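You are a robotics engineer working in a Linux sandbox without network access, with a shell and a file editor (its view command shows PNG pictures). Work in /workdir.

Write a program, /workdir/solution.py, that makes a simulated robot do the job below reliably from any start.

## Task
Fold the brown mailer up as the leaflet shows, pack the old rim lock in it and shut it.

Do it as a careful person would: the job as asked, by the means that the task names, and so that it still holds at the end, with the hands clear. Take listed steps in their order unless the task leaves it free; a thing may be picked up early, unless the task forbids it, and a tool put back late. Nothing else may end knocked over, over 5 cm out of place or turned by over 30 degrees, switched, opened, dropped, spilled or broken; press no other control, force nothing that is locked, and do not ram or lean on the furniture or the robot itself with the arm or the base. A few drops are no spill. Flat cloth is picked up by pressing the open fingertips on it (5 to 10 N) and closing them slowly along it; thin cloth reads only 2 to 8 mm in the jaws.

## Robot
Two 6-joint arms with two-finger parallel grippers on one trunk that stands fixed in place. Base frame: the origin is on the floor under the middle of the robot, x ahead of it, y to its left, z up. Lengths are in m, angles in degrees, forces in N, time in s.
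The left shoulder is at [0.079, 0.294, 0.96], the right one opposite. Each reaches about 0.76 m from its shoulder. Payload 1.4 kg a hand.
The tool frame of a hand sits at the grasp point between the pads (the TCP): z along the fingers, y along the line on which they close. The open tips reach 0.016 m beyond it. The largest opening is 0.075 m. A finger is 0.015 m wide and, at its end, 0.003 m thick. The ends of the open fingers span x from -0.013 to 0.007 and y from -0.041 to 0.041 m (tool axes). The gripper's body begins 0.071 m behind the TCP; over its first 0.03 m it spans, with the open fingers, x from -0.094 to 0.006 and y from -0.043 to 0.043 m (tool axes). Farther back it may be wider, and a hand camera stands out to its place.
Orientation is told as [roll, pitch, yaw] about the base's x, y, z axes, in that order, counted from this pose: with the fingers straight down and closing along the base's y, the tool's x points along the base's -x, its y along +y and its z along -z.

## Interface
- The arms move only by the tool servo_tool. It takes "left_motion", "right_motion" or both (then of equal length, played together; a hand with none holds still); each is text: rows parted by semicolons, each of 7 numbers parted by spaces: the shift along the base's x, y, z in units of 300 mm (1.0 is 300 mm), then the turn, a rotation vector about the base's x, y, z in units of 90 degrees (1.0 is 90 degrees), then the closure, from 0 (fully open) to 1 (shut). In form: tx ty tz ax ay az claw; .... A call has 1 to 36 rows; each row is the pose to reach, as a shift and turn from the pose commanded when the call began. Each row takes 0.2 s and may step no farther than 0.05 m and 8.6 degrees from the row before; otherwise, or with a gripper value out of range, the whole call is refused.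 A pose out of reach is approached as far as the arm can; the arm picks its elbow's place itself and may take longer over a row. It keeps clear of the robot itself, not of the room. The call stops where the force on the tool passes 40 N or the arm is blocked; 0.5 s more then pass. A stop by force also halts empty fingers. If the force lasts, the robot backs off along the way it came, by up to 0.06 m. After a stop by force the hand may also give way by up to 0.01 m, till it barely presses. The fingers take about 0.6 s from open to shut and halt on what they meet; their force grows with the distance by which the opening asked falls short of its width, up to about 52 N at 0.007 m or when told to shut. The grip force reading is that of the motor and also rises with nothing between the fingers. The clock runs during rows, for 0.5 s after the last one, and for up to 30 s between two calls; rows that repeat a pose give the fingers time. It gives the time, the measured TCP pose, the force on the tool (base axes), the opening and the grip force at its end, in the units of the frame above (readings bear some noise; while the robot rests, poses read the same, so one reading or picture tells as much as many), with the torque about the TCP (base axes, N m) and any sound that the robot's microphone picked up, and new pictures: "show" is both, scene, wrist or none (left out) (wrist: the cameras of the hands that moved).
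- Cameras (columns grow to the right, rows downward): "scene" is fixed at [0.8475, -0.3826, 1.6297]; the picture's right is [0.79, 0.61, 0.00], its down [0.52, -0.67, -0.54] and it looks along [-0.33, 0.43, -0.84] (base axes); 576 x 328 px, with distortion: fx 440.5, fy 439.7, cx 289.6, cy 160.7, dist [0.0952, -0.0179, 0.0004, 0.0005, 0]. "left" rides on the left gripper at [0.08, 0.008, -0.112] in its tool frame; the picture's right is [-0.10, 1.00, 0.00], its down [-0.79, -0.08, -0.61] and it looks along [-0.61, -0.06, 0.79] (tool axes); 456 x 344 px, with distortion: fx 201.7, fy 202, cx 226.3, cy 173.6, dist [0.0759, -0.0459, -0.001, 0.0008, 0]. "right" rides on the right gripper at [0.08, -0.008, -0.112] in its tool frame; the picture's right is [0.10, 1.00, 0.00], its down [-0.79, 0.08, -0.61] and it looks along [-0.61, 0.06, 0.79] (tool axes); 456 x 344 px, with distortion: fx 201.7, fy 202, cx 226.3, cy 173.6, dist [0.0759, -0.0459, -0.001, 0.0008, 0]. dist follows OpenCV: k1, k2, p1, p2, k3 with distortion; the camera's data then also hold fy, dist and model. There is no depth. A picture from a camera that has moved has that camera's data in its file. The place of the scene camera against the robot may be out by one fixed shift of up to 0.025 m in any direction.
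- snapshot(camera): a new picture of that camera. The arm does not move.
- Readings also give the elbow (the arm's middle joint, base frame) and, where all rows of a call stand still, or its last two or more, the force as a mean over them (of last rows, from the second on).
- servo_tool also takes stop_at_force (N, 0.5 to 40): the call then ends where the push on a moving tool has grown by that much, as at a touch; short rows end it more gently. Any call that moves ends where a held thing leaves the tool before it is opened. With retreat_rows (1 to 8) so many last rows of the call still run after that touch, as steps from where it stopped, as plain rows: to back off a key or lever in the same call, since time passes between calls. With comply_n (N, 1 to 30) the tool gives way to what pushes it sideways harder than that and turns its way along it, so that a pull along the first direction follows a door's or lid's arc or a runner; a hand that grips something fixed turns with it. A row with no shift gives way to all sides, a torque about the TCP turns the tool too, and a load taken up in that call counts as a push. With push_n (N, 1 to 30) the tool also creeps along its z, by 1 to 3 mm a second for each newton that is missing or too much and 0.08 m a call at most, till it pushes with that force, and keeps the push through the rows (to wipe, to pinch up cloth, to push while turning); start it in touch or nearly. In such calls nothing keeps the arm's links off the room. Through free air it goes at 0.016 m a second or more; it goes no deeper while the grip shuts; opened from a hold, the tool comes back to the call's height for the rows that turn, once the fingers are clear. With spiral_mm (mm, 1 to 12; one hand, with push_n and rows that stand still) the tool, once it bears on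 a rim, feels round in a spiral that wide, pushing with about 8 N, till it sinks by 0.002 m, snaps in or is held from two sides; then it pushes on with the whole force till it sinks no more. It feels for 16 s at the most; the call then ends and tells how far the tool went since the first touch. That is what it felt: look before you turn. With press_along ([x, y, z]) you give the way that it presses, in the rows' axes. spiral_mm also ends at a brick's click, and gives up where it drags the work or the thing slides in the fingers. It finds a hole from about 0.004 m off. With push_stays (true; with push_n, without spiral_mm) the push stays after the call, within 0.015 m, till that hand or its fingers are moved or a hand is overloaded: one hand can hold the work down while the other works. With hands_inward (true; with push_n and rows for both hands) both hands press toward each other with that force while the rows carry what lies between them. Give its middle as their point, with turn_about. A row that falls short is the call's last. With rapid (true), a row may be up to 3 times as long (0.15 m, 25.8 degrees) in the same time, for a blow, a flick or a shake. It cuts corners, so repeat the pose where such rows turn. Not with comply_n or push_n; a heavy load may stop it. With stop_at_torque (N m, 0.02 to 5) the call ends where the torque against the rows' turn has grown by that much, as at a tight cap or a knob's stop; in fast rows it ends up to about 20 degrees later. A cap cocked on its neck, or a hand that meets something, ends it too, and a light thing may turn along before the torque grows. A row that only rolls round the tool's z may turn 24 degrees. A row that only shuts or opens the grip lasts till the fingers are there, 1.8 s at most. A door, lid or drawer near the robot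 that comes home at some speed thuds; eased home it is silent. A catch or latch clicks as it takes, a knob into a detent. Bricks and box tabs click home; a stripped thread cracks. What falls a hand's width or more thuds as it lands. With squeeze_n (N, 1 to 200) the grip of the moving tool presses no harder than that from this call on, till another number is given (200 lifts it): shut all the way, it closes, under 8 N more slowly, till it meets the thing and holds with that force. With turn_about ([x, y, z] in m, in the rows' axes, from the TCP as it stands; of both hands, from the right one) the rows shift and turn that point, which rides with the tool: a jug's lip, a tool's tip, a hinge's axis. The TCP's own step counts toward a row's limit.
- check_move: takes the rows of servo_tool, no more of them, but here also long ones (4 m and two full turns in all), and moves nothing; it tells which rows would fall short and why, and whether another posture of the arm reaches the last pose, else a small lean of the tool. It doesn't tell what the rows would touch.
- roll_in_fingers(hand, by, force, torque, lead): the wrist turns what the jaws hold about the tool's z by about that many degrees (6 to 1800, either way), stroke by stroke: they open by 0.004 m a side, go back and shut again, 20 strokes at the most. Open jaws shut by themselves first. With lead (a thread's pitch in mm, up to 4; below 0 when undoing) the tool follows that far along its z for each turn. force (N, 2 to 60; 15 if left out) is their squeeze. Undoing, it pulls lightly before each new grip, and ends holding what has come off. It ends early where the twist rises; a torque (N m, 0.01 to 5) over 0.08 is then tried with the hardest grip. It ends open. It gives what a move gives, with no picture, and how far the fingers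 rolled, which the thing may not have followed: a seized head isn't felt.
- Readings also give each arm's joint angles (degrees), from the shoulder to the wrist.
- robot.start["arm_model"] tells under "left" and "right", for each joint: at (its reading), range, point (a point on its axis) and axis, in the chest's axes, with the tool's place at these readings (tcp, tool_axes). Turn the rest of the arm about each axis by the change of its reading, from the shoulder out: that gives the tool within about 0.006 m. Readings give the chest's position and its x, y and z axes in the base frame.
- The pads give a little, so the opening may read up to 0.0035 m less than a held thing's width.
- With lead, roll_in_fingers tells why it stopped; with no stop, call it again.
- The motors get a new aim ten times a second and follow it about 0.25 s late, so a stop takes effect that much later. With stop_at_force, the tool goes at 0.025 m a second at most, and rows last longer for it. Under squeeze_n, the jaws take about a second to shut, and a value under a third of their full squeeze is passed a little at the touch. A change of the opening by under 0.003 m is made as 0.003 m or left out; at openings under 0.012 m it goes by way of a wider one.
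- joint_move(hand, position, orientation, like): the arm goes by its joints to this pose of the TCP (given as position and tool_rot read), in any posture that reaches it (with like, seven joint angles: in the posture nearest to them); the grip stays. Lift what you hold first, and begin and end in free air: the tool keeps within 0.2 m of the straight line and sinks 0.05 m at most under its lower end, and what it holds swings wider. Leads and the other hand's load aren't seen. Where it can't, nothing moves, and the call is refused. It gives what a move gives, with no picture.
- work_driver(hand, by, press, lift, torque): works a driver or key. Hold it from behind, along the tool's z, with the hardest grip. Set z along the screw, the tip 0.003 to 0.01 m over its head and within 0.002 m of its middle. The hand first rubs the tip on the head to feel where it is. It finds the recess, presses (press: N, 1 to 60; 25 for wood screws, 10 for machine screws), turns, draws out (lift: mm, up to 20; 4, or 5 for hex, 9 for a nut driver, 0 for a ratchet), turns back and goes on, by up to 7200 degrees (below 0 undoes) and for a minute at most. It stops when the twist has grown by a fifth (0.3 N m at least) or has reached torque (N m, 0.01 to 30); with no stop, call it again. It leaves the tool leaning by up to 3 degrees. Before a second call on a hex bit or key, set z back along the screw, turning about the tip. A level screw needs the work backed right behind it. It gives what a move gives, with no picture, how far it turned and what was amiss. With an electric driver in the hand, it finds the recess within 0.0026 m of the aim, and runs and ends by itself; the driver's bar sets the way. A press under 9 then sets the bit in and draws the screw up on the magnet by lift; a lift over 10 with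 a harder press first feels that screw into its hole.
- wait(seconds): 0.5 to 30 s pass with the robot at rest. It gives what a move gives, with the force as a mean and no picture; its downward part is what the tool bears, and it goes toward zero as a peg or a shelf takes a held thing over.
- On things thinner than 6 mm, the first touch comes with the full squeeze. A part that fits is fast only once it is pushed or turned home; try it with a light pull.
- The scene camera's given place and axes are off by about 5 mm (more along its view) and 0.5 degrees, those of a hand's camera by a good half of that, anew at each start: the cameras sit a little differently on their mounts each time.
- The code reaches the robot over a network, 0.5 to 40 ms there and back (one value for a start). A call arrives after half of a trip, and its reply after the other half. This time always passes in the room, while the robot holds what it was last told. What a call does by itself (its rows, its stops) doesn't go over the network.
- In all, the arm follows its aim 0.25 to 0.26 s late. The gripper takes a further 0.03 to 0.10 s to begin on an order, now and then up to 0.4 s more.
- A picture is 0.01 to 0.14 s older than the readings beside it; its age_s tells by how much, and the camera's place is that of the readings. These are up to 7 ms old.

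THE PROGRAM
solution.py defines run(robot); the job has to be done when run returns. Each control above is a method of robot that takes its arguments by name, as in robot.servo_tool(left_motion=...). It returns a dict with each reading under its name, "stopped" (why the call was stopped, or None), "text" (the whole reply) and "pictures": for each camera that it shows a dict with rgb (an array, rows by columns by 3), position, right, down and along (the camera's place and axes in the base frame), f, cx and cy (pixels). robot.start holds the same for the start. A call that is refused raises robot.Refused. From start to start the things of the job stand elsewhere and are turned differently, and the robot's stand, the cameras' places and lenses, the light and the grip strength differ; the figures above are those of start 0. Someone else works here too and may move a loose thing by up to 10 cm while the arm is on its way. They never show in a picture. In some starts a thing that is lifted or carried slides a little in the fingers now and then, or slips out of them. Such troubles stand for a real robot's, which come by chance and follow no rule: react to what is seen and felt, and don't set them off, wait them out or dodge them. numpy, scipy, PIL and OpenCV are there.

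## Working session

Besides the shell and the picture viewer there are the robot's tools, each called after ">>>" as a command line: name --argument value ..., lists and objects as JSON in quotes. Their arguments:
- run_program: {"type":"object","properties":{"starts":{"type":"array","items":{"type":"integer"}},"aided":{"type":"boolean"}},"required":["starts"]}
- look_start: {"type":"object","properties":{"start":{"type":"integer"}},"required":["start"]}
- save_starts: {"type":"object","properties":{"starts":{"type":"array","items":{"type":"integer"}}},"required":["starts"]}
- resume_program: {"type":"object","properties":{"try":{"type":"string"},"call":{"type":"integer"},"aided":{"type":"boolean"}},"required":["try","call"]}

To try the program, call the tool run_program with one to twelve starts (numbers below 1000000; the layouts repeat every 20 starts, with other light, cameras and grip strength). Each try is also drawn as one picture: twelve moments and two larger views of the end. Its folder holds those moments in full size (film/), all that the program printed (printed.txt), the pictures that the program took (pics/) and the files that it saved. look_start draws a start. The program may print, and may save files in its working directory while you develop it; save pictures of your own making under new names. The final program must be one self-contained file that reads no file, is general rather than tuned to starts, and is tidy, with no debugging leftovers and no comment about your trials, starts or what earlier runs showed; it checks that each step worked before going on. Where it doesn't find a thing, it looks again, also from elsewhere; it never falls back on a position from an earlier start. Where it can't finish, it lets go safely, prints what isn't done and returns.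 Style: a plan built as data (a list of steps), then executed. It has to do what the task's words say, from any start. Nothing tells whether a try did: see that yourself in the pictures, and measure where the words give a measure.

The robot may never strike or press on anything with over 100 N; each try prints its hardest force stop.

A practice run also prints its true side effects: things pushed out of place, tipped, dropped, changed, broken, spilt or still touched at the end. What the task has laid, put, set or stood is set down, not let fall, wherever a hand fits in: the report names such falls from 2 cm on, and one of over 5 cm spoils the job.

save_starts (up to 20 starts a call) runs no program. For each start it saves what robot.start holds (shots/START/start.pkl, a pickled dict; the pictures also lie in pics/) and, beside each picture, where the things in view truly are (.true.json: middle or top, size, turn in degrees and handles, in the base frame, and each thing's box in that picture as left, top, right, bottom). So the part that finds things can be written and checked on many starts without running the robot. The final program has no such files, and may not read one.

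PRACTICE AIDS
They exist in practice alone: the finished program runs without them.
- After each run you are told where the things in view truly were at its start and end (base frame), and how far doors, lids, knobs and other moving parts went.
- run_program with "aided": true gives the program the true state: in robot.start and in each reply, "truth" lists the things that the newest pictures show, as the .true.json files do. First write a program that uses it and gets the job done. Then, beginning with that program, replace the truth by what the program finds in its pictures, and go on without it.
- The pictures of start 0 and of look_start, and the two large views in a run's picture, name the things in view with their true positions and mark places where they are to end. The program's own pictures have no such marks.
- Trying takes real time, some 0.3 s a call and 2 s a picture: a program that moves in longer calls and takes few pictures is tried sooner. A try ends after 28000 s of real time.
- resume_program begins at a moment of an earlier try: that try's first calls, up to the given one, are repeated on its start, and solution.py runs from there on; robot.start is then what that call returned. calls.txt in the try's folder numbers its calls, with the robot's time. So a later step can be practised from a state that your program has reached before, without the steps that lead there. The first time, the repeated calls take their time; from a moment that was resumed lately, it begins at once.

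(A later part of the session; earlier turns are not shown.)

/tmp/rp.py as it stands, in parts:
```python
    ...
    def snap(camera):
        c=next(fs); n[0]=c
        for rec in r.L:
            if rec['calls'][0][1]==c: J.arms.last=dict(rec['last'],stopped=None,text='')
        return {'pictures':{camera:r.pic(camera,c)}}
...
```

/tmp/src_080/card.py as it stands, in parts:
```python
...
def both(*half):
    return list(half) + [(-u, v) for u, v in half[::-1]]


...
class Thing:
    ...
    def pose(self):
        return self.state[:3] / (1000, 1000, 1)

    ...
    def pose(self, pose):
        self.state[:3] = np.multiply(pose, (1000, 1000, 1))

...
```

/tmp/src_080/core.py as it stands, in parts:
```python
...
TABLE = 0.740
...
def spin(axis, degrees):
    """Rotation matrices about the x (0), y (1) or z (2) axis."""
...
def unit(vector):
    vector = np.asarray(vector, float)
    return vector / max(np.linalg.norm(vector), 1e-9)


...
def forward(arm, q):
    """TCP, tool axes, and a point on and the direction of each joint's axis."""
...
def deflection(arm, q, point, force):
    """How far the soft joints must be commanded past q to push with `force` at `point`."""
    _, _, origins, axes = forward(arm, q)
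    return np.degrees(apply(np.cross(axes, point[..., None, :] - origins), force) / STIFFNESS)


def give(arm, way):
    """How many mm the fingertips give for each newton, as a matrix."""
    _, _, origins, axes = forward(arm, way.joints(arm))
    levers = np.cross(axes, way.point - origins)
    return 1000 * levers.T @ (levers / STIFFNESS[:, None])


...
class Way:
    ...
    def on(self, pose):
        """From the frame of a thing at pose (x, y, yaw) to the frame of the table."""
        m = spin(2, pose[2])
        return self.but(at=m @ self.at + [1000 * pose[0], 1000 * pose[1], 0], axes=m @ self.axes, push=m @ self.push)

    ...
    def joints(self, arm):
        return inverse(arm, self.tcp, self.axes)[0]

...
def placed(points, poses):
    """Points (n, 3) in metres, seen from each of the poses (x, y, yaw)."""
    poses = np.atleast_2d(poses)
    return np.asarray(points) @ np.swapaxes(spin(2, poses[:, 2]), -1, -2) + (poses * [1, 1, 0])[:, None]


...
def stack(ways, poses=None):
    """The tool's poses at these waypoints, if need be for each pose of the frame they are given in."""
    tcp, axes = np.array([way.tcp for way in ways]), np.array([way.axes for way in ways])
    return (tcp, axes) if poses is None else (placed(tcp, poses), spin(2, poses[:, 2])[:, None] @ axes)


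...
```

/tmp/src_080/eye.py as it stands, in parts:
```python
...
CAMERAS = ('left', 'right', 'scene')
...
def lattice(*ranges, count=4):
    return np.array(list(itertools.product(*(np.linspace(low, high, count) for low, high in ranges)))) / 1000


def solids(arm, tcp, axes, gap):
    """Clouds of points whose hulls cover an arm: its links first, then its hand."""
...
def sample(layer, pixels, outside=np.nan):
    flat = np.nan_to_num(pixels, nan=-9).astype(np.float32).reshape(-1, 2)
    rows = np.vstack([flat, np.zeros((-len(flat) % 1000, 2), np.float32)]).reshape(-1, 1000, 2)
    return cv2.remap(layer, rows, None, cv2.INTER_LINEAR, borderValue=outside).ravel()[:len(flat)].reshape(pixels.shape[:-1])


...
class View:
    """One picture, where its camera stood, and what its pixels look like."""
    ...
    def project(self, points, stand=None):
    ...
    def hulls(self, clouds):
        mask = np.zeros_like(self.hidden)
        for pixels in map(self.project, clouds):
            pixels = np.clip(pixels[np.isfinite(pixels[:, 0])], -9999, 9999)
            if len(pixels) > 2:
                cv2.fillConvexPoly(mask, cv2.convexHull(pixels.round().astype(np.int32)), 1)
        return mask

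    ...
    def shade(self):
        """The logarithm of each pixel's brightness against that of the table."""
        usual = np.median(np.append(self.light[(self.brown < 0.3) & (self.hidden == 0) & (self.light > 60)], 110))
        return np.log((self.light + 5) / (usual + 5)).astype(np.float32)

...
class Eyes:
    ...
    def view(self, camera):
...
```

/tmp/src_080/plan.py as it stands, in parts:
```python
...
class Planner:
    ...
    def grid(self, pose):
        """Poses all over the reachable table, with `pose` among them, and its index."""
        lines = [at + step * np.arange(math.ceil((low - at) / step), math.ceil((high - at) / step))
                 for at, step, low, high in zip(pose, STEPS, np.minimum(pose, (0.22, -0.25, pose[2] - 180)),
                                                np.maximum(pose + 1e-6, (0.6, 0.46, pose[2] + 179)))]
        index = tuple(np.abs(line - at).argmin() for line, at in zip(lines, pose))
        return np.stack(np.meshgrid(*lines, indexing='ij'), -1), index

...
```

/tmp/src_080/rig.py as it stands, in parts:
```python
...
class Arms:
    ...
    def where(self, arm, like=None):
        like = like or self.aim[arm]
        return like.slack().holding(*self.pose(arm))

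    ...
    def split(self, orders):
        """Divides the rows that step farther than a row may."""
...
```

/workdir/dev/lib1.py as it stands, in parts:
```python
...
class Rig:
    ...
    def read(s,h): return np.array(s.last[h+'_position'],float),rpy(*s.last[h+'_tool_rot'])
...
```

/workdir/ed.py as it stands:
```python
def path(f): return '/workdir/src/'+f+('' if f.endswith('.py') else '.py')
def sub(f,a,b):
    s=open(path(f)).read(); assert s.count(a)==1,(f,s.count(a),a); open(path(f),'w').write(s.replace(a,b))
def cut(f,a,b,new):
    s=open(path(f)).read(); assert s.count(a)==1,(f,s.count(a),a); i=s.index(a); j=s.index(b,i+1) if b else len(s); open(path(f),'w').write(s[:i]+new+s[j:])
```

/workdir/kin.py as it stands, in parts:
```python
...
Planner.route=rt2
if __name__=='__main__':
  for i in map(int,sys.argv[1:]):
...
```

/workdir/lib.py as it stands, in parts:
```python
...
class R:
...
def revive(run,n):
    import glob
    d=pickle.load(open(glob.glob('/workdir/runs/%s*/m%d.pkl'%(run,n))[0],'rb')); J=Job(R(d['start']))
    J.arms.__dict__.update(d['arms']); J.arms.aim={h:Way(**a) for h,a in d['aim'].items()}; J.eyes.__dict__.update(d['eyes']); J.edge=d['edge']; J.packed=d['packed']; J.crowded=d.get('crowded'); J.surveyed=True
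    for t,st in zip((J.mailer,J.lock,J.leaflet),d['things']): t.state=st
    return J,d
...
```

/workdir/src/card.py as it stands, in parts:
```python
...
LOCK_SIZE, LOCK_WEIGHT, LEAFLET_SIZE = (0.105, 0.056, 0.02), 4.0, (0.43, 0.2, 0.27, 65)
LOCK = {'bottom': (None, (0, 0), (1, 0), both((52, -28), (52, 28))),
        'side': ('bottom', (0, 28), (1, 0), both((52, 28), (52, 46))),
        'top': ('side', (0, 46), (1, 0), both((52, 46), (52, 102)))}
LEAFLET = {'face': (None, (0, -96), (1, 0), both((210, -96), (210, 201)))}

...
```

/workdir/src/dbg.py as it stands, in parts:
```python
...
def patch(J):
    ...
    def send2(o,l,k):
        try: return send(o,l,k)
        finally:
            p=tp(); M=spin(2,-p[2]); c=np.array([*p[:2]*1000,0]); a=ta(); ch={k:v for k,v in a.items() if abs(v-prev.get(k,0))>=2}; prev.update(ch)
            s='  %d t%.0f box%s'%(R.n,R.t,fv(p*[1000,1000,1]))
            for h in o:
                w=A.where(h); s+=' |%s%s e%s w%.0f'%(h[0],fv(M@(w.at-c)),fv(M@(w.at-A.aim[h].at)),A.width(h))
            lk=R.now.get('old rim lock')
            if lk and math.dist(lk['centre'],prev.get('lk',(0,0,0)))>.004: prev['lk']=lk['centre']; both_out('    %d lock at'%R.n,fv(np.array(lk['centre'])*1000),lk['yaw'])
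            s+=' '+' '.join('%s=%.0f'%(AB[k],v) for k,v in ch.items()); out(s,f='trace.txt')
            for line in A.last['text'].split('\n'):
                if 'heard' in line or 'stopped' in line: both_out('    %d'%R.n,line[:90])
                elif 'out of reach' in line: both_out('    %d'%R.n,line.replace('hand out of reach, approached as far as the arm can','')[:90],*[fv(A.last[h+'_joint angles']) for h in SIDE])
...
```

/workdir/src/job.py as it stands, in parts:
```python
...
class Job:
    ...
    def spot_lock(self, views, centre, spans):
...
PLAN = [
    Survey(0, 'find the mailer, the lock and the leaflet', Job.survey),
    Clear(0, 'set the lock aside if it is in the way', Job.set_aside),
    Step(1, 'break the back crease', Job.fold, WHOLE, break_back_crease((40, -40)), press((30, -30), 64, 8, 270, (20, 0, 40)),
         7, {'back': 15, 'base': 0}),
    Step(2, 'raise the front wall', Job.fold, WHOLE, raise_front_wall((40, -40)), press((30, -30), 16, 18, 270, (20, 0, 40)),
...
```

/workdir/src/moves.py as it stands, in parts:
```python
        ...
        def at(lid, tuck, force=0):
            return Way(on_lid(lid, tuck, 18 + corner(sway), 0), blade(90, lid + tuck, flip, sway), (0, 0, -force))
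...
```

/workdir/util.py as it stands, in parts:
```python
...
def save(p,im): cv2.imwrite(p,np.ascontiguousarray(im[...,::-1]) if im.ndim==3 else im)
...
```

View /workdir/runs/080_start21/looks/0076.jpg

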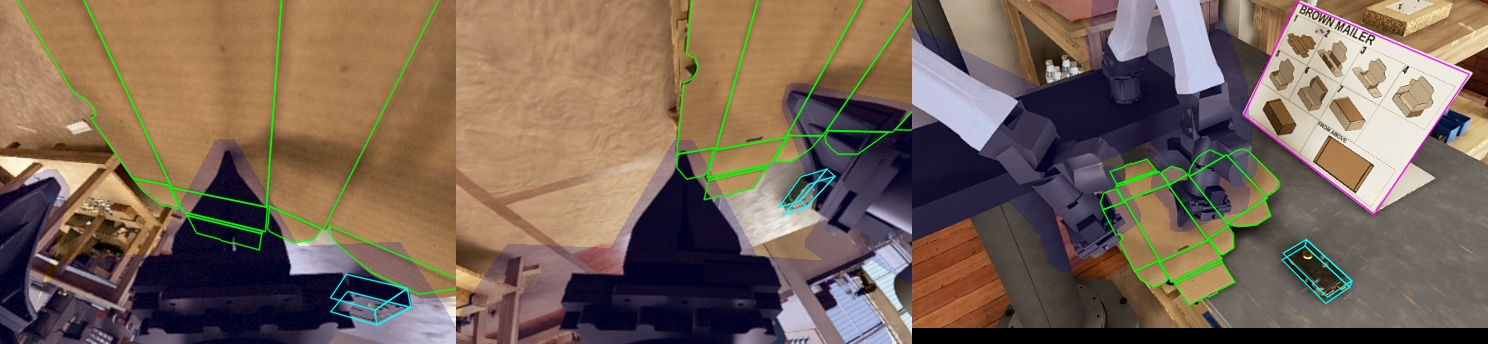

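```bash
cd /workdir && grep -h "blocked" runs/0[6-8]*/out.txt | grep -v TROUBLE | cut -c1-80 | sort | uniq | head; cat > /tmp/a.py <<'EOF'
from lib import *
J,d=revive('080_start21',66); P=J.mailer.pose
o=PLAN[3].work[0]
for w in o.ways[3:10]:
    x=w.on(P); q=x.joints('right'); G=give('right',x); M=spin(2,-P[2])
    for f in (x.push,x.push+w.insist*unit(x.push)):
        b=deflection('right',q,x.point,f); print(w.at.round(), w.push, w.insist, 'lead %.0f'%(1000*math.dist(forward('right',q+b)[0],x.tcp)), b)
print(M@G@M.T, q, J.arms.offset)
EOF
python /tmp/a.py; sed -n 77,82p runs/080_start21/calls.txt; sed -n '/^def table_edge/,/^class/p' src/eye.py
```

```text
    121 stopped in row 9 (right hand): the arm was blocked (hand on something ou
    151 stopped in row 10 (right hand): the arm was blocked (hand on something o
    164 stopped in row 36 (left hand): the arm was blocked (hand on something ou
    300 stopped in row 6 (right hand): the arm was blocked (hand on something ou
    425 stopped in row 16 (right hand): the arm was blocked (hand on something o
    453 stopped in row 6 (right hand): the arm was blocked (hand on something ou
    56 stopped in row 6 (right hand): the arm was blocked (hand on something out
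    62 stopped in row 7 (right hand): the arm was blocked (hand on something out
    63 stopped in row 6 (right hand): the arm was blocked (hand on something out
    672 stopped in row 8 (right hand): the arm was blocked; the commanded pose i
[ 40. -86. -10.] [0.  0.7 3.9] 0 lead 37 [ 0.1 -1.5 -1.  -3.9 -1.7  0.8]
[ 40. -86. -10.] [0.  0.7 3.9] 0 lead 37 [ 0.1 -1.5 -1.  -3.9 -1.7  0.8]
[ 40. -83.   2.] [0.  1.7 3.6] 0 lead 41 [ 0.3 -1.5 -1.1 -4.5 -1.8  1. ]
[ 40. -83.   2.] [0.  1.7 3.6] 0 lead 41 [ 0.3 -1.5 -1.1 -4.5 -1.8  1. ]
[ 40. -75.  14.] [0.  2.7 3. ] 5 lead 42 [ 0.5 -1.4 -1.2 -4.8 -1.8  1. ]
[ 40. -75.  14.] [0.  2.7 3. ] 5 lead 95 [  1.   -3.1  -2.8 -10.8  -4.2   2.3]
[ 40. -74.  30.] [0.  4.2 2.9] 7 lead 52 [ 0.7 -1.5 -1.6 -6.1 -2.3  1.3]
[ 40. -74.  30.] [0.  4.2 2.9] 7 lead 122 [  1.7  -3.6  -3.7 -14.4  -5.3   3.1]
[ 40. -63.  36.] [0.  5.  1.3] 7 lead 43 [ 0.9 -1.  -1.4 -5.4 -1.8  1.1]
[ 40. -63.  36.] [0.  5.  1.3] 7 lead 102 [  2.   -2.4  -3.2 -12.8  -4.3   2.7]
[ 40. -50.  39.] [ 0.   5.1 -0.4] 7 lead 29 [ 0.9 -0.4 -1.  -4.1 -1.2  0.8]
[ 40. -50.  39.] [ 0.   5.1 -0.4] 7 lead 70 [ 2.1 -0.9 -2.3 -9.6 -2.8  2. ]
[ 40. -37.  37.] [ 0.   4.7 -2.2] 7 lead 13 [ 0.8  0.3 -0.5 -2.2 -0.4  0.4]
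[ 40. -37.  37.] [ 0.   4.7 -2.2] 7 lead 30 [ 1.9  0.8 -1.1 -5.1 -1.   1.1]
[[7.9 0.2 2.1]
 [0.2 4.8 5. ]
 [2.1 5.  7.9]] [ 48.1  49.   97.4 -10.6  75.8  65.9] {'left': array([ 0.9, -0.2,  0.5,  0.1,  2.2, -2.9]), 'right': array([-0.3,  0.4, -0. ,  1.4, -0.1, -0. ])}
77 129.8 s servo_tool
78 132.1 s servo_tool
79 132.8 s servo_tool
80 134.3 s servo_tool
81 135.0 s joint_move
82 135.7 s servo_tool
def table_edge(views, near):
    """The table's edge between the robot and a point on the table, as its inward normal and its offset."""
    layers, angle, gap = [(view, view.layer('grey')) for view in views], np.degrees(np.arctan2(near[1], near[0])), 0.13
    for turns, gaps, inset in ((80, 0.17, 0.012), (5, 0.016, 0.005), (1, 0.004, 0.003)):
        angles, gaps = (a.ravel() for a in np.meshgrid(angle + turns * np.linspace(-1, 1, 41), gap + gaps * np.linspace(-1, 1, 29)))
        pairs = np.array([[(s * inset, along, TABLE) for s in (1, -1)] for along in np.linspace(-0.3, 0.35, 60)])
        best = contrast(layers, pairs, np.column_stack([near[:2] - gaps[:, None] * np.transpose(cs(angles)), angles])).argmax()
        angle, gap = angles[best], gaps[best]
    return np.array([*cs(angle), near[:2] @ cs(angle) - gap])


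class Eyes:
```

```bash
cd /workdir && sed -n 1,150p src/eye.py; ls runs/080_start23/looks | grep L | tr '\n' ' '; grep "lock 55[4-9]\|lock 56" runs/080_start23/out.txt
```

```text
# ---------------------------------------------------------------- seeing

CAMERAS = ('left', 'right', 'scene')
ERRORS = {'hand': [0.6, 0.6, 0.6, 2, 2.5, 3, 3, 3, 3, 0.35, 0.35, 0.35], 'scene': [1] * 6 + [15] * 3 + [0.6] * 3}
PLAY = {'hand': [0.08, 0.12, 0.12, 0.4, 0.35, 0.35] + [0.4] * 3 + [0.05] * 3, 'scene': [1] * 6 + [0.3] * 3 + [0.02] * 3}


def lattice(*ranges, count=4):
    return np.array(list(itertools.product(*(np.linspace(low, high, count) for low, high in ranges)))) / 1000


def solids(arm, tcp, axes, gap):
    """Clouds of points whose hulls cover an arm: its links first, then its hand."""
    joints = forward(arm, inverse(arm, tcp, axes)[0])[2]
    links = [(joints[k:k + 2, None] + lattice(*[(-42, 42)] * 3, count=2)).reshape(-1, 3) for k in range(4)]
    parts = [lattice((-94, 8), (-62, 62), (-101, -69)), lattice((-85, 0), (-40, 40), (-215, -101))]
    parts += [np.vstack([lattice((-7, 8), (gap / 2 - 1, gap / 2 + 4), (17, 17)),
                         lattice((-94, 8), (gap / 2 - 1, gap / 2 + 27), (-71, -71))]) * (1, s, 1) for s in (1, -1)]
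    return links + [tcp + part @ axes.T for part in [lattice((0, 110), (-22, 22), (-145, -97))] + parts]


def sample(layer, pixels, outside=np.nan):
    flat = np.nan_to_num(pixels, nan=-9).astype(np.float32).reshape(-1, 2)
    rows = np.vstack([flat, np.zeros((-len(flat) % 1000, 2), np.float32)]).reshape(-1, 1000, 2)
    return cv2.remap(layer, rows, None, cv2.INTER_LINEAR, borderValue=outside).ravel()[:len(flat)].reshape(pixels.shape[:-1])


def axes_of(picture):
    return Rotation.from_matrix(np.column_stack([picture['right'], picture['down'], picture['along']])).as_matrix()


class View:
    """One picture, where its camera stood, and what its pixels look like."""

    def __init__(self, camera, picture, mount, errors):
        self.camera, self.picture, self.mount = camera, picture, mount
        self.kind, self.play = 'hand' if mount else 'scene', np.zeros(12)
        if mount:
            tool = axes_of(picture) @ mount[1].T
            self.joints = inverse(camera, picture['position'] - tool @ mount[0], tool)[0]
        self.stand = self.corrected(errors)
        rgb = cv2.GaussianBlur(picture['rgb'].astype(np.float32), (0, 0), 0.7)
        red, blue, self.light = rgb[..., 0], rgb[..., 2], rgb.max(-1)
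        brown = (red - blue) / (red + blue + 30)
        cast = np.median(np.append(brown[(self.light > 70) & (brown < 0.17)], 0.06))
        self.warm = red * (1 - cast) - blue * (1 + cast)
        self.brown = np.clip((self.warm / (red + blue + 30) - 0.05) / 0.12, 0, 1)
        self.hidden = np.zeros(red.shape, np.uint8)

    def corrected(self, errors):
        """The camera's place and axes, given the errors of the arm's six joints and of the camera's mount."""
        errors, place, axes = errors + self.play, np.array(self.picture['position']), axes_of(self.picture)
        if self.mount:
            tcp, tool = forward(self.camera, self.joints + errors[:6])[:2]
            place, axes = tcp + tool @ self.mount[0], tool @ self.mount[1]
        return place + axes @ errors[6:9] / 1000, axes @ turn(errors[9:])

    def project(self, points, stand=None):
        place, axes = stand or self.stand
        lens, local = self.picture, (points - place) @ axes
        flat = local[..., :2] / np.where(local[..., 2:] > 0.015, local[..., 2:], np.nan)
        (x, y), (k1, k2, p1, p2, k3) = np.moveaxis(flat, -1, 0), lens['dist']
        r = np.minimum(x * x + y * y, 2.2)
        scale = 1 + r * (k1 + r * (k2 + r * k3)) + 2 * (p1 * y + p2 * x)
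        return np.stack([lens['f'] * (x * scale + p2 * r) + lens['cx'], lens['fy'] * (y * scale + p1 * r) + lens['cy']], -1)

    def hulls(self, clouds):
        mask = np.zeros_like(self.hidden)
        for pixels in map(self.project, clouds):
            pixels = np.clip(pixels[np.isfinite(pixels[:, 0])], -9999, 9999)
            if len(pixels) > 2:
                cv2.fillConvexPoly(mask, cv2.convexHull(pixels.round().astype(np.int32)), 1)
        return mask

    def outline(self, faces):
        mask = np.zeros_like(self.hidden)
        for pixels in map(self.project, faces):
            if np.isfinite(pixels).all():
                cv2.fillPoly(mask, [(16 * np.clip(pixels, -9999, 9999)).round().astype(np.int32)], 1, shift=4)
        return mask

    def layer(self, look, screens=()):
        """How much each pixel looks 'brown', 'grey', 'white' or like 'iron', from 0 to 1; not a number where hidden.

        The lock's iron is told from a shadow by the bright specks on it."""
        hidden = self.hidden | cv2.dilate(self.outline(screens), np.ones((7, 7), np.uint8))
        layer = {'brown': self.brown, 'grey': 1 - self.brown, 'white': (self.shade() + 0.3) / 0.8 * (1 - self.brown)}.get(look)
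        if look == 'iron':
            solid = cv2.morphologyEx(self.shade(), cv2.MORPH_OPEN, cv2.getStructuringElement(cv2.MORPH_ELLIPSE, (11, 11)))
            specks = np.clip(self.shade() - solid - 0.3, 0, 0.4) * (solid < -0.4) * (hidden == 0)
            layer = -solid / 1.7 * np.minimum(200 * cv2.GaussianBlur(specks, (0, 0), 11), 1)
        return np.where(hidden, np.nan, np.clip(layer, 0, 1)).astype(np.float32)

    def shade(self):
        """The logarithm of each pixel's brightness against that of the table."""
        usual = np.median(np.append(self.light[(self.brown < 0.3) & (self.hidden == 0) & (self.light > 60)], 110))
        return np.log((self.light + 5) / (usual + 5)).astype(np.float32)

    def evidence(self, edge, leaflet, target):
        """For each pixel, the area in square mm that speaks for card being there (above 0) or against it."""
        (place, axes), lens = self.stand, self.picture
        y, x = np.indices(self.hidden.shape)
        rays = np.dstack([(x - lens['cx']) / lens['f'], (y - lens['cy']) / lens['fy'], np.ones(x.shape)]) @ axes.T
        spots = place[:2] + rays[..., :2] * (TABLE - place[2]) / np.minimum(rays[..., 2:], -0.05)
        plain = (np.abs(spots @ edge[:2] - edge[2] - 0.3) < 0.29) & (self.outline(leaflet.shown()) == 0)
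        weights = np.where(self.brown > 0.5, plain, -1.0 * (self.shade() > -0.7)) * (self.hidden == 0)
        return (weights * (1000 * math.dist(place, target) / lens['f']) ** 2).astype(np.float32)

    def silhouette(self, rims, faces):
        """The edge points that should show against the background: their indices, pixels and outward normals."""
        at, along, out, off = np.moveaxis(self.project(rims), 1, 0)
        normal = (along - at)[:, ::-1] * (1, -1)
        normal /= np.linalg.norm(normal, axis=1, keepdims=True) + 1e-9
        normal *= np.sign(((out - at) * normal).sum(1, keepdims=True))
        at = at + normal * np.abs(((off - at) * normal).sum(1, keepdims=True)) * CARD / 2
        probes = at[:, None] + normal[:, None] * [[-3], [2], [4]]
        covered, hidden = (sample(mask.astype(np.float32), probes, 1) for mask in (self.outline(faces), self.hidden))
        shown = np.flatnonzero((covered[:, 1:].max(1) < 0.3) & (covered[:, 0] > 0.5) & (hidden.max(1) < 0.1))
        return shown, at[shown], normal[shown]

    def shift(self, at, normal, most=36):
        """The shift in pixels that lays these edge points best onto the card's outline."""
        steps, layer = np.arange(-most, most + 1, 3), self.layer('brown')
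        shifts = np.stack(np.meshgrid(steps, steps), -1).reshape(-1, 1, 2)
        contrast = sample(layer, at + shifts - 4 * normal) - sample(layer, at + shifts + 4 * normal)
        return shifts[np.argmax(np.nansum(contrast, 1) - 0.02 * np.abs(shifts).sum((1, 2)))]

    def edges(self, at, normal, reach):
        """How far along each normal the card ends, in pixels; not a number where it is not seen to."""
        steps = np.arange(-reach - 2.5, reach + 2.6, 0.5)
        line = at[:, None] + normal[:, None] * steps[:, None]
        warm, brown, steps = sample(self.warm, line), sample(self.layer('brown'), line), steps[5:-5]
        drop = np.nan_to_num(np.maximum(warm[:, 3:-7] - warm[:, 7:-3], 0) * (brown[:, :-10] - brown[:, 10:] > 0.55))
        peak = steps[np.argmax(drop * (1 - 0.5 * (steps / reach) ** 2), 1)]
        weight = drop ** 3 * (np.abs(steps - peak[:, None]) < 1.6)
        return np.where(weight.any(1), weight @ steps / (weight.sum(1) + 1e-9), np.nan)


def contrast(layers, pairs, poses, most=1.0):
    """For each pose, by how much the inner points of the pairs stand out from the outer ones, on average."""
    total, count = np.zeros(len(poses)), np.zeros(len(poses))
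    for (view, layer), first in itertools.product(layers, range(0, len(poses), 2000)):
        some = slice(first, first + 2000)
        values = sample(layer, view.project(placed(pairs.reshape(-1, 3), poses[some])))
        steps = np.clip(values[:, ::2] - values[:, 1::2], -most, most) / most
        total[some] += np.nansum(steps, 1)
        count[some] += np.isfinite(steps).sum(1)
    return total / (count + len(pairs) / 2)
0003L.jpg 0023L.jpg 0026L.jpg 0052L.jpg 0082L.jpg 0109L.jpg 0288L.jpg 0385L.jpg 0496L.jpg 0499L.jpg 0516L.jpg 0519L.jpg 0522L.jpg 0525L.jpg 0528L.jpg 0531L.jpg 0539L.jpg 0542L.jpg 0545L.jpg 0548L.jpg 0551L.jpg 0554L.jpg    lock 554 False cov0.90 (-6 2 0)
   lock 554 True cov0.81 (-30 4 -88)
```

View /workdir/runs/080_start23/looks/0516L.jpg

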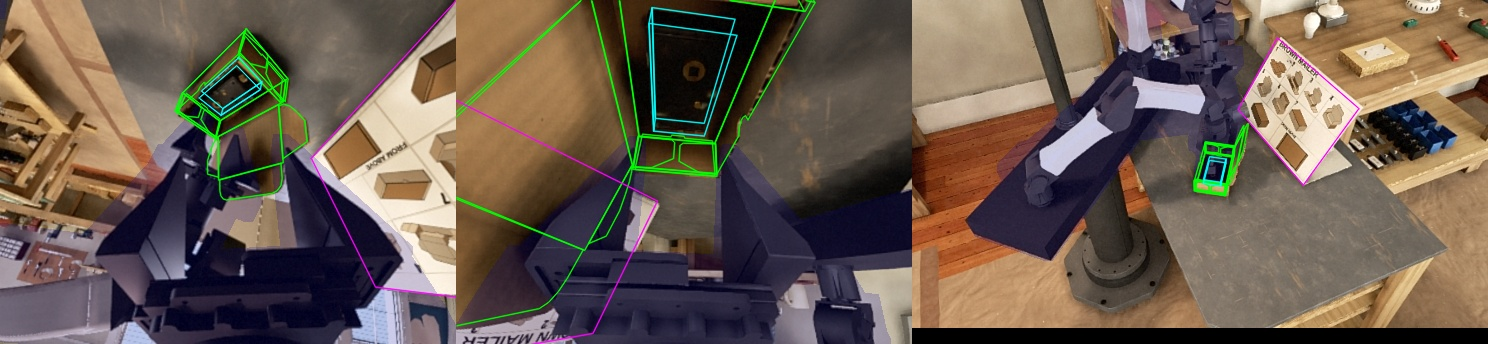

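```bash
cd /workdir && sed -n '/^MARK 202/,/^MARK 238/p' runs/080_start21/trace.txt | cut -c1-120 | head -40; sed -n 150,215p src/eye.py
```

```text
MARK 202 t305 stage 0
   lock 205 True cov0.60 (-12 -2 5)
  209 t309 box(363 2 -9) |l(167 381 110) e(1 3 1) w74 
   lock 210 True cov0.51 (-12 6 -3)
    211 lock at (556 392 750) -3.0
  211 t310 box(363 2 -9) |l(165 387 19) e(0 2 15) w74 
    212 lock at (560 388 750) -6.0
  212 t312 box(363 2 -9) |l(171 389 20) e(5 4 16) w0 
TROUBLE 212 the fingers missed the lock
  213 t312 box(363 2 -9) |l(171 390 20) e(0 1 1) w0 
  214 t313 box(363 2 -9) |l(171 390 21) e(0 1 1) w0 
  215 t315 box(363 2 -9) |l(161 389 104) e(-1 0 -5) w0 
  216 t318 box(363 2 -9) |l(-144 207 249) e(0 -2 3) w75 
  217 t321 box(363 2 -9) |r(-137 -65 289) e(1 0 -2) w75 
MARK 217 t321 stage 0
   lock 220 True cov0.61 (-17 -3 -5)
  224 t324 box(363 2 -9) |l(118 407 109) e(0 1 0) w75 
   lock 225 True cov0.54 (-9 7 -3)
  226 t326 box(363 2 -9) |l(122 419 4) e(-2 1 0) w75 
  227 t328 box(363 2 -9) |l(122 418 3) e(-2 1 -1) w56 
  228 t328 box(363 2 -9) |l(122 418 3) e(-2 1 -1) w56 
    229 lock at (562 392 823) -7.0
  229 t330 box(363 2 -9) |l(124 420 78) e(0 2 -1) w56 
    230 lock at (388 336 825) -70.0
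  230 t333 box(363 2 -9) |l(-34 343 79) e(-1 1 0) w56 
  231 t334 box(363 2 -9) |l(-35 343 79) e(-1 1 0) w56 
    232 lock at (390 335 750) -70.0
  232 t336 box(363 2 -9) |l(-34 342 4) e(-1 0 0) w56 
  233 t337 box(363 2 -9) |l(-35 340 2) e(-1 -2 -2) w75 
  234 t338 box(363 2 -9) |l(-33 341 79) e(0 -1 0) w75 
   lock 237 True cov0.72 (-13 14 6)
  238 t342 box(363 2 -9) |l(-120 207 249) e(-1 0 1) w75 
MARK 238 t342 stage 4
    return total / (count + len(pairs) / 2)


def search(views, look, thing, centre, spans, step, allowed=None, screens=()):
    """The pose within `spans` of `centre` where a thing's outline fits the pictures best, and how well."""
    layers, size = [(view, view.layer(look, screens)) for view in views], np.abs(thing.pairs(0)[..., :2]).max()
    steps = np.array([step, step, np.degrees(1.3 * step / size)])
    while True:
        lines = [np.linspace(-span, span, 2 * math.ceil(span / one) + 1) for span, one in zip(spans, steps)]
        poses = centre + np.stack(np.meshgrid(*lines), -1).reshape(-1, 3)
        poses = poses[allowed(poses)] if allowed and allowed(poses).any() else poses
        scores = contrast(layers, thing.pairs(max(900 * steps[0], 4), 3 if len(poses) > 3000 else 1), poses,
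                          0.3 if look == 'iron' else 1)
        centre, spans, steps = poses[scores.argmax()], 1.2 * steps, steps / 2.5
        if steps[0] < 0.0008:
            return centre, scores.max()


def cover(views, look, thing, screens=()):
    """For each picture that shows enough of a thing, how much its silhouette has its look."""
    values = [view.layer(look, screens)[view.outline(thing.shown()) > 0] for view in views]
    return [np.nanmean(some) for some in values if np.isfinite(some).sum() > max(60, len(some) / 3)]


def bare(views, poses):
    """Whether the grey of the table is seen all round each of these poses."""
    points = placed(lattice((-100, 100), (-80, 80), (0, 0), count=3)[::3] + (0, 0, TABLE), poses)
    votes = np.nansum([sample(view.layer('grey'), view.project(points)) - 0.6 for view in views], 0)
    return (votes >= 0).all(1) & ((votes > 0).sum(1) > 6)


def agreement(maps, thing):
    """The area of card in the thing's silhouettes, less the area there that is plainly not card."""
    faces = thing.shown()
    return sum(float(cv2.sumElems(weights * view.outline(faces))[0]) for view, weights in maps)


def scan(maps, thing, name, angles):
    """Sets a crease to the angle that agrees best with the pictures, favouring the angle that it has."""
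    usual, scores = thing[name], []
    for angle in (usual, *angles):
        thing[name] = angle
        scores.append(agreement(maps, thing) - 5 * abs(angle - usual))
    thing[name] = (usual, *angles)[np.argmax(scores)]


def table_edge(views, near):
    """The table's edge between the robot and a point on the table, as its inward normal and its offset."""
    layers, angle, gap = [(view, view.layer('grey')) for view in views], np.degrees(np.arctan2(near[1], near[0])), 0.13
    for turns, gaps, inset in ((80, 0.17, 0.012), (5, 0.016, 0.005), (1, 0.004, 0.003)):
        angles, gaps = (a.ravel() for a in np.meshgrid(angle + turns * np.linspace(-1, 1, 41), gap + gaps * np.linspace(-1, 1, 29)))
        pairs = np.array([[(s * inset, along, TABLE) for s in (1, -1)] for along in np.linspace(-0.3, 0.35, 60)])
        best = contrast(layers, pairs, np.column_stack([near[:2] - gaps[:, None] * np.transpose(cs(angles)), angles])).argmax()
        angle, gap = angles[best], gaps[best]
    return np.array([*cs(angle), near[:2] @ cs(angle) - gap])


class Eyes:
    """Takes pictures and fits the mailer to them, along with the errors of the arms and of the cameras."""

    def __init__(self, arms):
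        self.arms, self.errors, self.mounts = arms, np.zeros((3, 12)), {}
        self.sureness = np.diag(np.ravel([ERRORS['hand'], ERRORS['hand'], ERRORS['scene']]) ** -2.0)
        for arm in SIDE:
            (tcp, axes), picture = arms.reading(arm), arms.robot.start['pictures'][arm]
            self.mounts[arm] = axes.T @ (picture['position'] - tcp), axes.T @ axes_of(picture)
```

View /workdir/runs/080_start21/looks/0210L.jpg

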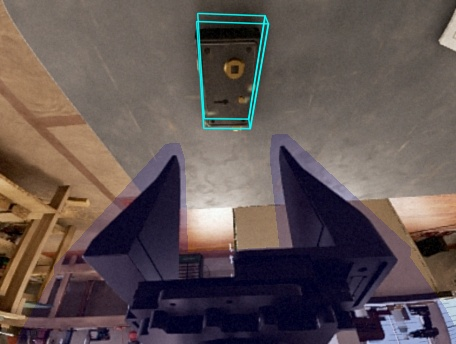

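```bash
cd /workdir && for d in runs/072* runs/073* runs/080*; do echo $d $(grep -B3 "lock at" $d/trace.txt | grep "^   lock .* True" | cut -c8- | tr '\n' ';'); done; sed -n 215,275p src/eye.py
```

```text
runs/072_start0 3 True cov0.61 (9 4 -1); 451 True cov0.64 (7 4 -6);
runs/072_start2 3 True cov0.59 (8 -3 -2);
runs/072_start3 3 True cov0.55 (3 -3 1);
runs/072_start9 3 True cov0.56 (15 -5 2);
runs/073_start0 3 True cov0.61 (9 4 -1); 406 True cov0.56 (5 1 -6); 443 True cov0.61 (1 5 -8); 461 True cov0.70 (2 6 2); 476 True cov0.64 (3 4 -1);
runs/073_start12 3 True cov0.69 (1 0 -1);
runs/073_start3 3 True cov0.55 (3 -3 1);
runs/073_start9 3 True cov0.55 (15 -5 2); 457 True cov0.53 (9 -3 -1);
runs/080_start21 205 True cov0.60 (-12 -2 5); 210 True cov0.51 (-12 6 -3);
runs/080_start23 3 True cov0.60 (1 2 2);
runs/080_start27 3 True cov0.66 (5 1 -1);
runs/080_start32 3 True cov0.64 (4 -4 0);
            self.mounts[arm] = axes.T @ (picture['position'] - tcp), axes.T @ axes_of(picture)

    def view(self, camera):
        picture = self.arms.robot.snapshot(camera=camera)['pictures'][camera]
        view = View(camera, picture, self.mounts.get(camera), self.errors[CAMERAS.index(camera)])
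        clouds = [lattice((-60, 155), (-430, 430), (803, 857), count=6)]
        for arm in SIDE:
            if arm != camera:
                clouds += solids(arm, *self.arms.pose(arm), self.arms.width(arm))
            else:
                tool = view.stand[1] @ view.mount[1].T
                clouds += solids(arm, view.stand[0] - tool @ view.mount[0], tool, self.arms.width(arm))[5:]
        view.hidden = cv2.dilate(view.hulls(clouds), np.ones((9, 9), np.uint8))
        return view

    def fit(self, views, thing, doubt, reaches=(12, 9, 6, 4, 3, 3), rough=(), learn=False):
        """Refines the thing's state, each part by about its `doubt`. Tells how much of the outline each view shows."""
        size, prior = len(thing.state), np.r_[thing.state, self.errors.ravel(), np.zeros(12 * len(views))]
        sureness = np.diag(np.r_[doubt, np.ones(36), np.ravel([PLAY[view.kind] for view in views])] ** -2.0)
        sureness[size:size + 36, size:size + 36] = self.sureness
        guess = prior + np.r_[np.zeros(size + 36), np.ravel([view.play for view in views])]
        for reach in reaches:
            rows = self.linearise(views, thing, guess, reach, rough if reach == reaches[0] else ())
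            slopes, misses = (np.concatenate(parts) for parts in zip(*rows))
            slopes, misses, step = slopes[np.isfinite(misses)], misses[np.isfinite(misses)], np.zeros(len(guess))
            for scale in (reach, reach / 2, reach / 4, reach / 4):
                weighted = slopes.T / (1 + ((misses - slopes @ step) / scale) ** 2) / max(reach / 2.5, 1.5) ** 2
                total = weighted @ slopes + sureness
                step = np.linalg.solve(total, weighted @ misses + sureness @ (prior - guess))
            guess = guess + step
        thing.state = guess[:size]
        if learn:
            self.errors = guess[size:size + 36].reshape(3, 12)
            self.sureness = np.linalg.inv(np.linalg.inv(total)[size:size + 36, size:size + 36])
            self.arms.offset.update(zip(SIDE, self.errors[:2, :6]))
        return np.array([((np.abs(misses - slopes @ step) < 1.5).sum(), len(misses)) for slopes, misses in rows])

    def linearise(self, views, thing, guess, reach, rough):
        """For each view: how its edge points move with each unknown, and how far they are from the card's edge."""
        size, rows = len(thing.state), []
        rims, faces = np.concatenate(thing.parts(thing.rims, guess[:size])), thing.parts(thing.faces, guess[:size])
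        centres = [some[:, 0] for some in thing.rims]
        nudged = np.array([np.concatenate(thing.parts(centres, guess[:size] + nudge)) for nudge in 0.1 * np.eye(size)])
        for k, view in enumerate(views):
            shared, own = size + 12 * CAMERAS.index(view.camera), size + 36 + 12 * k
            errors, view.play = guess[shared:shared + 12], guess[own:own + 12]
            view.stand = view.corrected(errors)
            shown, at, normal = view.silhouette(rims, faces)
            slopes, misses = np.zeros((len(shown), len(guess))), np.zeros(0)
            if len(shown):
                moved = [*view.project(nudged[:, shown])] + [view.project(rims[shown, 0], view.corrected(errors + nudge))
                                                            for nudge in 0.1 * np.eye(12)]
                moved = np.nan_to_num(((moved - view.project(rims[shown, 0])) * normal).sum(-1).T) / 0.1
                slopes[:, :size] = moved[:, :size]
                slopes[:, shared:shared + 12] = slopes[:, own:own + 12] = moved[:, size:]
                shift = view.shift(at, normal) if view in rough else np.zeros(2)
                misses = view.edges(at + shift, normal, reach) + (normal * shift).sum(1)
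            rows.append((slopes, misses))
        return rows
```

```bash
cd /workdir && cat util.py | head -30; ls runs/080_start21/pics | sed -n 1,8p; cat runs/080_start21/pics/$(ls runs/080_start21/pics | grep json | tail -1) | head -c 600; echo; for d in runs/06[6-9]* runs/07* runs/080*; do for f in $d/looks/*L.jpg; do python - <<EOF
from PIL import Image
import os
if os.path.exists("$f") and Image.open("$f").size[0]<500: print("$f",end=' ')
EOF
done; done 2>/dev/null
```

```text
import numpy as np, cv2, pickle, json
def project(cam,P):
    P=np.asarray(P,float); d=P-np.asarray(cam['position'])
    x=d@np.asarray(cam['right']); y=d@np.asarray(cam['down']); z=d@np.asarray(cam['along'])
    zz=np.where(z>1e-4,z,np.nan); x=x/zz;y=y/zz
    k1,k2,p1,p2,k3=cam['dist']; r2=x*x+y*y; r2c=np.minimum(r2,2.2)
    g=1+k1*r2c+k2*r2c**2+k3*r2c**3
    xd=x*g+2*p1*x*y+p2*(r2+2*x*x); yd=y*g+p1*(r2+2*y*y)+2*p2*x*y
    return np.stack([cam['f']*xd+cam['cx'],cam['fy']*yd+cam['cy']],-1)
def top(cam,x0,x1,y0,y1,res,z=0.741):
    xs=np.arange(x1,x0,-res); ys=np.arange(y1,y0,-res)
    X,Y=np.meshgrid(xs,ys,indexing='ij'); uv=project(cam,np.stack([X,Y,np.full_like(X,z)],-1))
    uv=np.nan_to_num(uv,nan=-10).astype(np.float32)
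    return cv2.remap(cam['rgb'],uv[...,0],uv[...,1],cv2.INTER_LINEAR)
def truth(i):
    T={}
    for c in ['scene','left','right']:
        for t in json.load(open(f'/workdir/shots/{i}/pics/000_{c}.true.json'))['things']: T[t['name']]=t
    return T
def start(i): return pickle.load(open(f'/workdir/shots/{i}/start.pkl','rb'))
def save(p,im): cv2.imwrite(p,np.ascontiguousarray(im[...,::-1]) if im.ndim==3 else im)
def grid(ims,n):
    h=max(i.shape[0] for i in ims); w=max(i.shape[1] for i in ims)
    M=np.zeros((h*((len(ims)+n-1)//n),w*n,3),np.uint8)
    for k,i in enumerate(ims):
        if i.ndim==2: i=np.dstack([i]*3)
        M[k//n*h:k//n*h+i.shape[0],k%n*w:k%n*w+i.shape[1]]=i
    return M
def boxtop(cam,c,yaw,u0=-0.22,u1=0.22,v0=-0.13,v1=0.26,res=0.0005,z=0.743):
    a=np.radians(yaw); U,V=np.meshgrid(np.arange(u0,u1,res),np.arange(v1,v0,-res))
000_left.json
000_left.png
000_right.json
000_right.png
000_scene.json
000_scene.png
001_left.json
001_left.png
{"position": [0.8621, -0.0882, 1.3997], "right": [0.5989, 0.8008, 0.0], "down": [0.5147, -0.3849, -0.7661], "along": [-0.6135, 0.4589, -0.6427], "f": 440.5, "cx": 289.6, "cy": 160.7, "fy": 439.7, "dist": [0.0952, -0.0179, 0.0004, 0.0005, 0], "model": "radial", "age_s": 0.107}
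runs/072_start0/looks/0451L.jpg runs/072_start2/looks/0453L.jpg runs/072_start2/looks/0472L.jpg runs/072_start9/looks/0502L.jpg runs/073_start0/looks/0406L.jpg runs/073_start0/looks/0424L.jpg runs/073_start0/looks/0443L.jpg runs/073_start0/looks/0461L.jpg runs/073_start0/looks/0476L.jpg runs/073_start0/looks/0514L.jpg runs/073_start9/looks/0457L.jpg runs/080_start21/looks/0210L.jpg runs/080_start21/looks/0225L.jpg runs/080_start23/looks/0499L.jpg runs/080_start27/looks/0480L.jpg runs/080_start32/looks/0124L.jpg 
```

```bash
cd /workdir && cat > locks.py <<'EOF'
from lib import *
import glob,json,os,re
from PIL import Image
def pic(d,call):
    snaps=[int(l.split()[0]) for l in open(d+'/calls.txt') if 'snapshot' in l]
    fs=sorted(glob.glob(d+'/pics/*png'),key=lambda f:int(os.path.basename(f).split('_')[0]))[3:]
    f=fs[snaps.index(call)]; p=json.load(open(f[:-3]+'json')); p['rgb']=np.array(Image.open(f).convert('RGB')); return f.split('_')[-1][:-4],p
def cases():
  for f in sorted(glob.glob('runs/0[7-9]*/looks/*L.jpg')+glob.glob('runs/1*/looks/*L.jpg')):
    if Image.open(f).size[0]>500: continue
    d=f.split('/looks')[0]; n=int(f[-9:-5]); ms=[int(m.split('/m')[-1][:-4]) for m in glob.glob(d+'/m*.pkl')]
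    J,D=revive(d[5:]+'/../'+d[5:],max(m for m in ms if m<=n)) if 0 else revive2(d,max(m for m in ms if m<=n))
    cam,p=pic(d,n); v=View(cam,p,J.eyes.mounts[cam],J.eyes.errors[CAMERAS.index(cam)])
    tool=v.stand[1]@v.mount[1].T; v.hidden=cv2.dilate(v.hulls(solids(cam,v.stand[0]-tool@v.mount[0],tool,75)[5:]),np.ones((9,9),np.uint8))
    t=D['T']['old rim lock']; yield d[5:]+':%d'%n,J,v,np.array([*t['centre'][:2],t['yaw']])
def revive2(d,n):
    D=pickle.load(open(d+'/m%d.pkl'%n,'rb')); J=Job(R(D['start'])); J.eyes.__dict__.update(D['eyes']); J.edge=D['edge']
    for t,st in zip((J.mailer,J.lock,J.leaflet),D['things']): t.state=st
    return J,D
def rect(v,pose,outs):
    U,V=np.meshgrid(np.arange(-80,80,.7),np.arange(52,-52,-.7)); P=placed(np.stack([U/1e3,V/1e3,0*U+TABLE+.02],-1).reshape(-1,3),pose)[0]
    uv=np.nan_to_num(v.project(P),nan=-9).reshape(*U.shape,2).astype(np.float32)
    im=(255*(cv2.remap(v.picture['rgb'],uv,None,cv2.INTER_CUBIC)/255.)**.6).astype(np.uint8)
    for o,c in zip(outs,((0,255,255),(0,255,0))):
        q=(placed(np.array([(a*.0525,b*.028,0) for a,b in((1,1),(1,-1),(-1,-1),(-1,1))]),o)[0]-[*pose[:2],0])@spin(2,pose[2])*1000
        for x in q: cv2.circle(im,(int((x[0]+80)/.7),int((52-x[1])/.7)),2,c,-1)
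    return im
if __name__=='__main__':
    ims=[]
    for name,J,v,t in cases():
        if not J.spot_lock([v],t,(.03,.03,20)): print(name,'no')
        ims.append(rect(v,t,[J.lock.pose])); print(name,end=' ')
    save('/tmp/v.png',grid(ims,6))
EOF
python locks.py
```

```text
072_start0:451 072_start2:453 072_start2:472 Traceback (most recent call last):
  File "/workdir/locks.py", line 30, in <module>
    for name,J,v,t in cases():
                      ~~~~~^^
  File "/workdir/locks.py", line 13, in cases
    cam,p=pic(d,n); v=View(cam,p,J.eyes.mounts[cam],J.eyes.errors[CAMERAS.index(cam)])
          ~~~^^^^^
  File "/workdir/locks.py", line 7, in pic
    f=fs[snaps.index(call)]; p=json.load(open(f[:-3]+'json')); p['rgb']=np.array(Image.open(f).convert('RGB')); return f.split('_')[-1][:-4],p
         ~~~~~~~~~~~^^^^^^
ValueError: 502 is not in list
```

View /tmp/v.png

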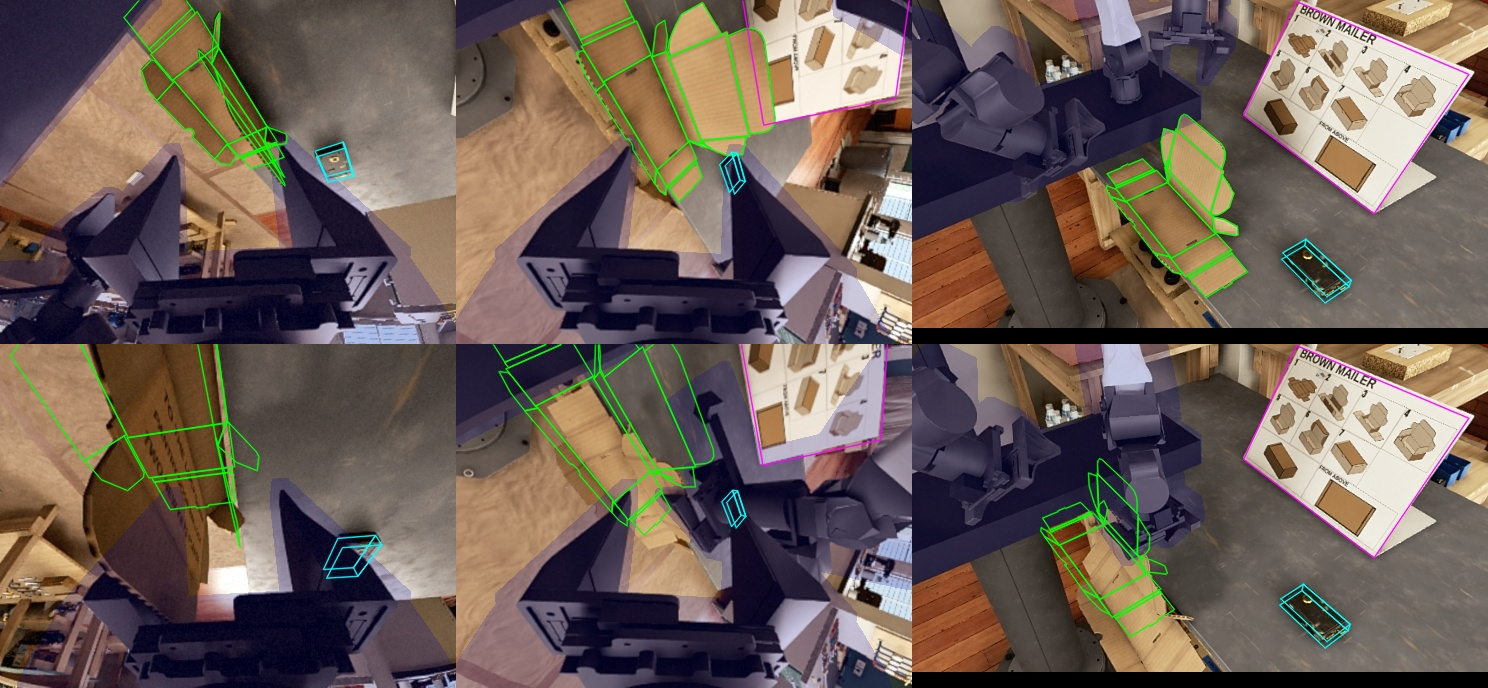

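```bash
cd /workdir && python - <<'EOF'
s=open('locks.py').read()
s=s.replace("    cam,p=pic(d,n); v=","    try: cam,p=pic(d,n); J.eyes.mounts[cam]\n    except Exception: continue\n    v=")
open('locks.py','w').write(s)
EOF
python locks.py
```

```text
072_start0:451 072_start2:453 072_start2:472 073_start0:406 073_start0:424 073_start0:443 073_start0:461 073_start0:476 073_start0:514 073_start9:457 080_start21:210 080_start21:225 080_start23:499 080_start27:480 080_start32:124 
```

View /tmp/v.png

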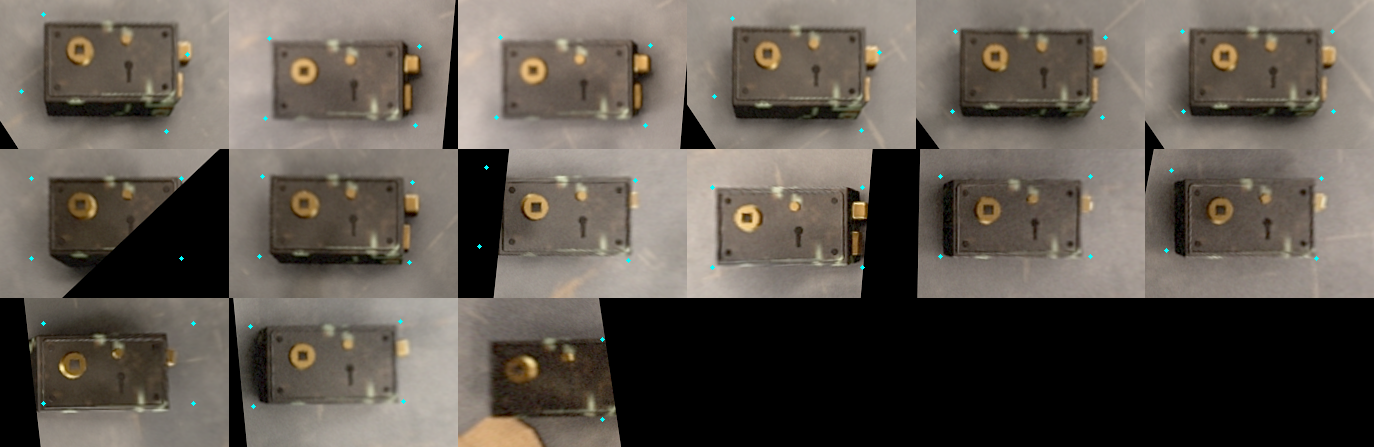

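```bash
cd /workdir && cat > /tmp/p.py <<'EOF'
from ed import *
cut('card',"LOCK = {'bottom'","LEAFLET = {","""LOCK = {'bottom': (None, (0, 0), (1, 0), both((46.5, -27), (46.5, 27))),
        'side': ('bottom', (0, 27), (1, 0), both((46.5, 27), (46.5, 45))),
        'top': ('side', (0, 45), (1, 0), both((46.5, 45), (46.5, 99)))}
""")
sub('eye','''def cover(views''','''def snap(view, thing):
    """The pose close to a thing's own where its edges lie on the sharpest steps in brightness."""
    layer, pairs, pose = np.where(view.hidden, np.nan, view.shade()), thing.pairs(1.2).reshape(-1, 3), thing.pose
    for span in (12, 2):
        poses = pose + lattice((-span, span), (-span, span), (-800 * span, 800 * span), count=17)
        values = sample(layer, view.project(placed(pairs, poses)))
        pose = poses[np.nansum(np.minimum(np.abs(values[:, ::2] - values[:, 1::2]), 0.5), 1).argmax()]
    return pose


def cover(views''')
s=open('locks.py').read()
s=s.replace("ims.append(rect(v,t,[J.lock.pose]))","ims.append(rect(v,t,[J.lock.pose,snap(v,J.lock)]))").replace('a*.0525,b*.028','a*.0465,b*.027')
open('locks.py','w').write(s)
EOF
python /tmp/p.py; python locks.py
```

```text
072_start0:451 072_start2:453 072_start2:472 073_start0:406 073_start0:424 073_start0:443 073_start0:461 073_start0:476 073_start0:514 073_start9:457 080_start21:210 080_start21:225 080_start23:499 080_start27:480 080_start32:124 
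```

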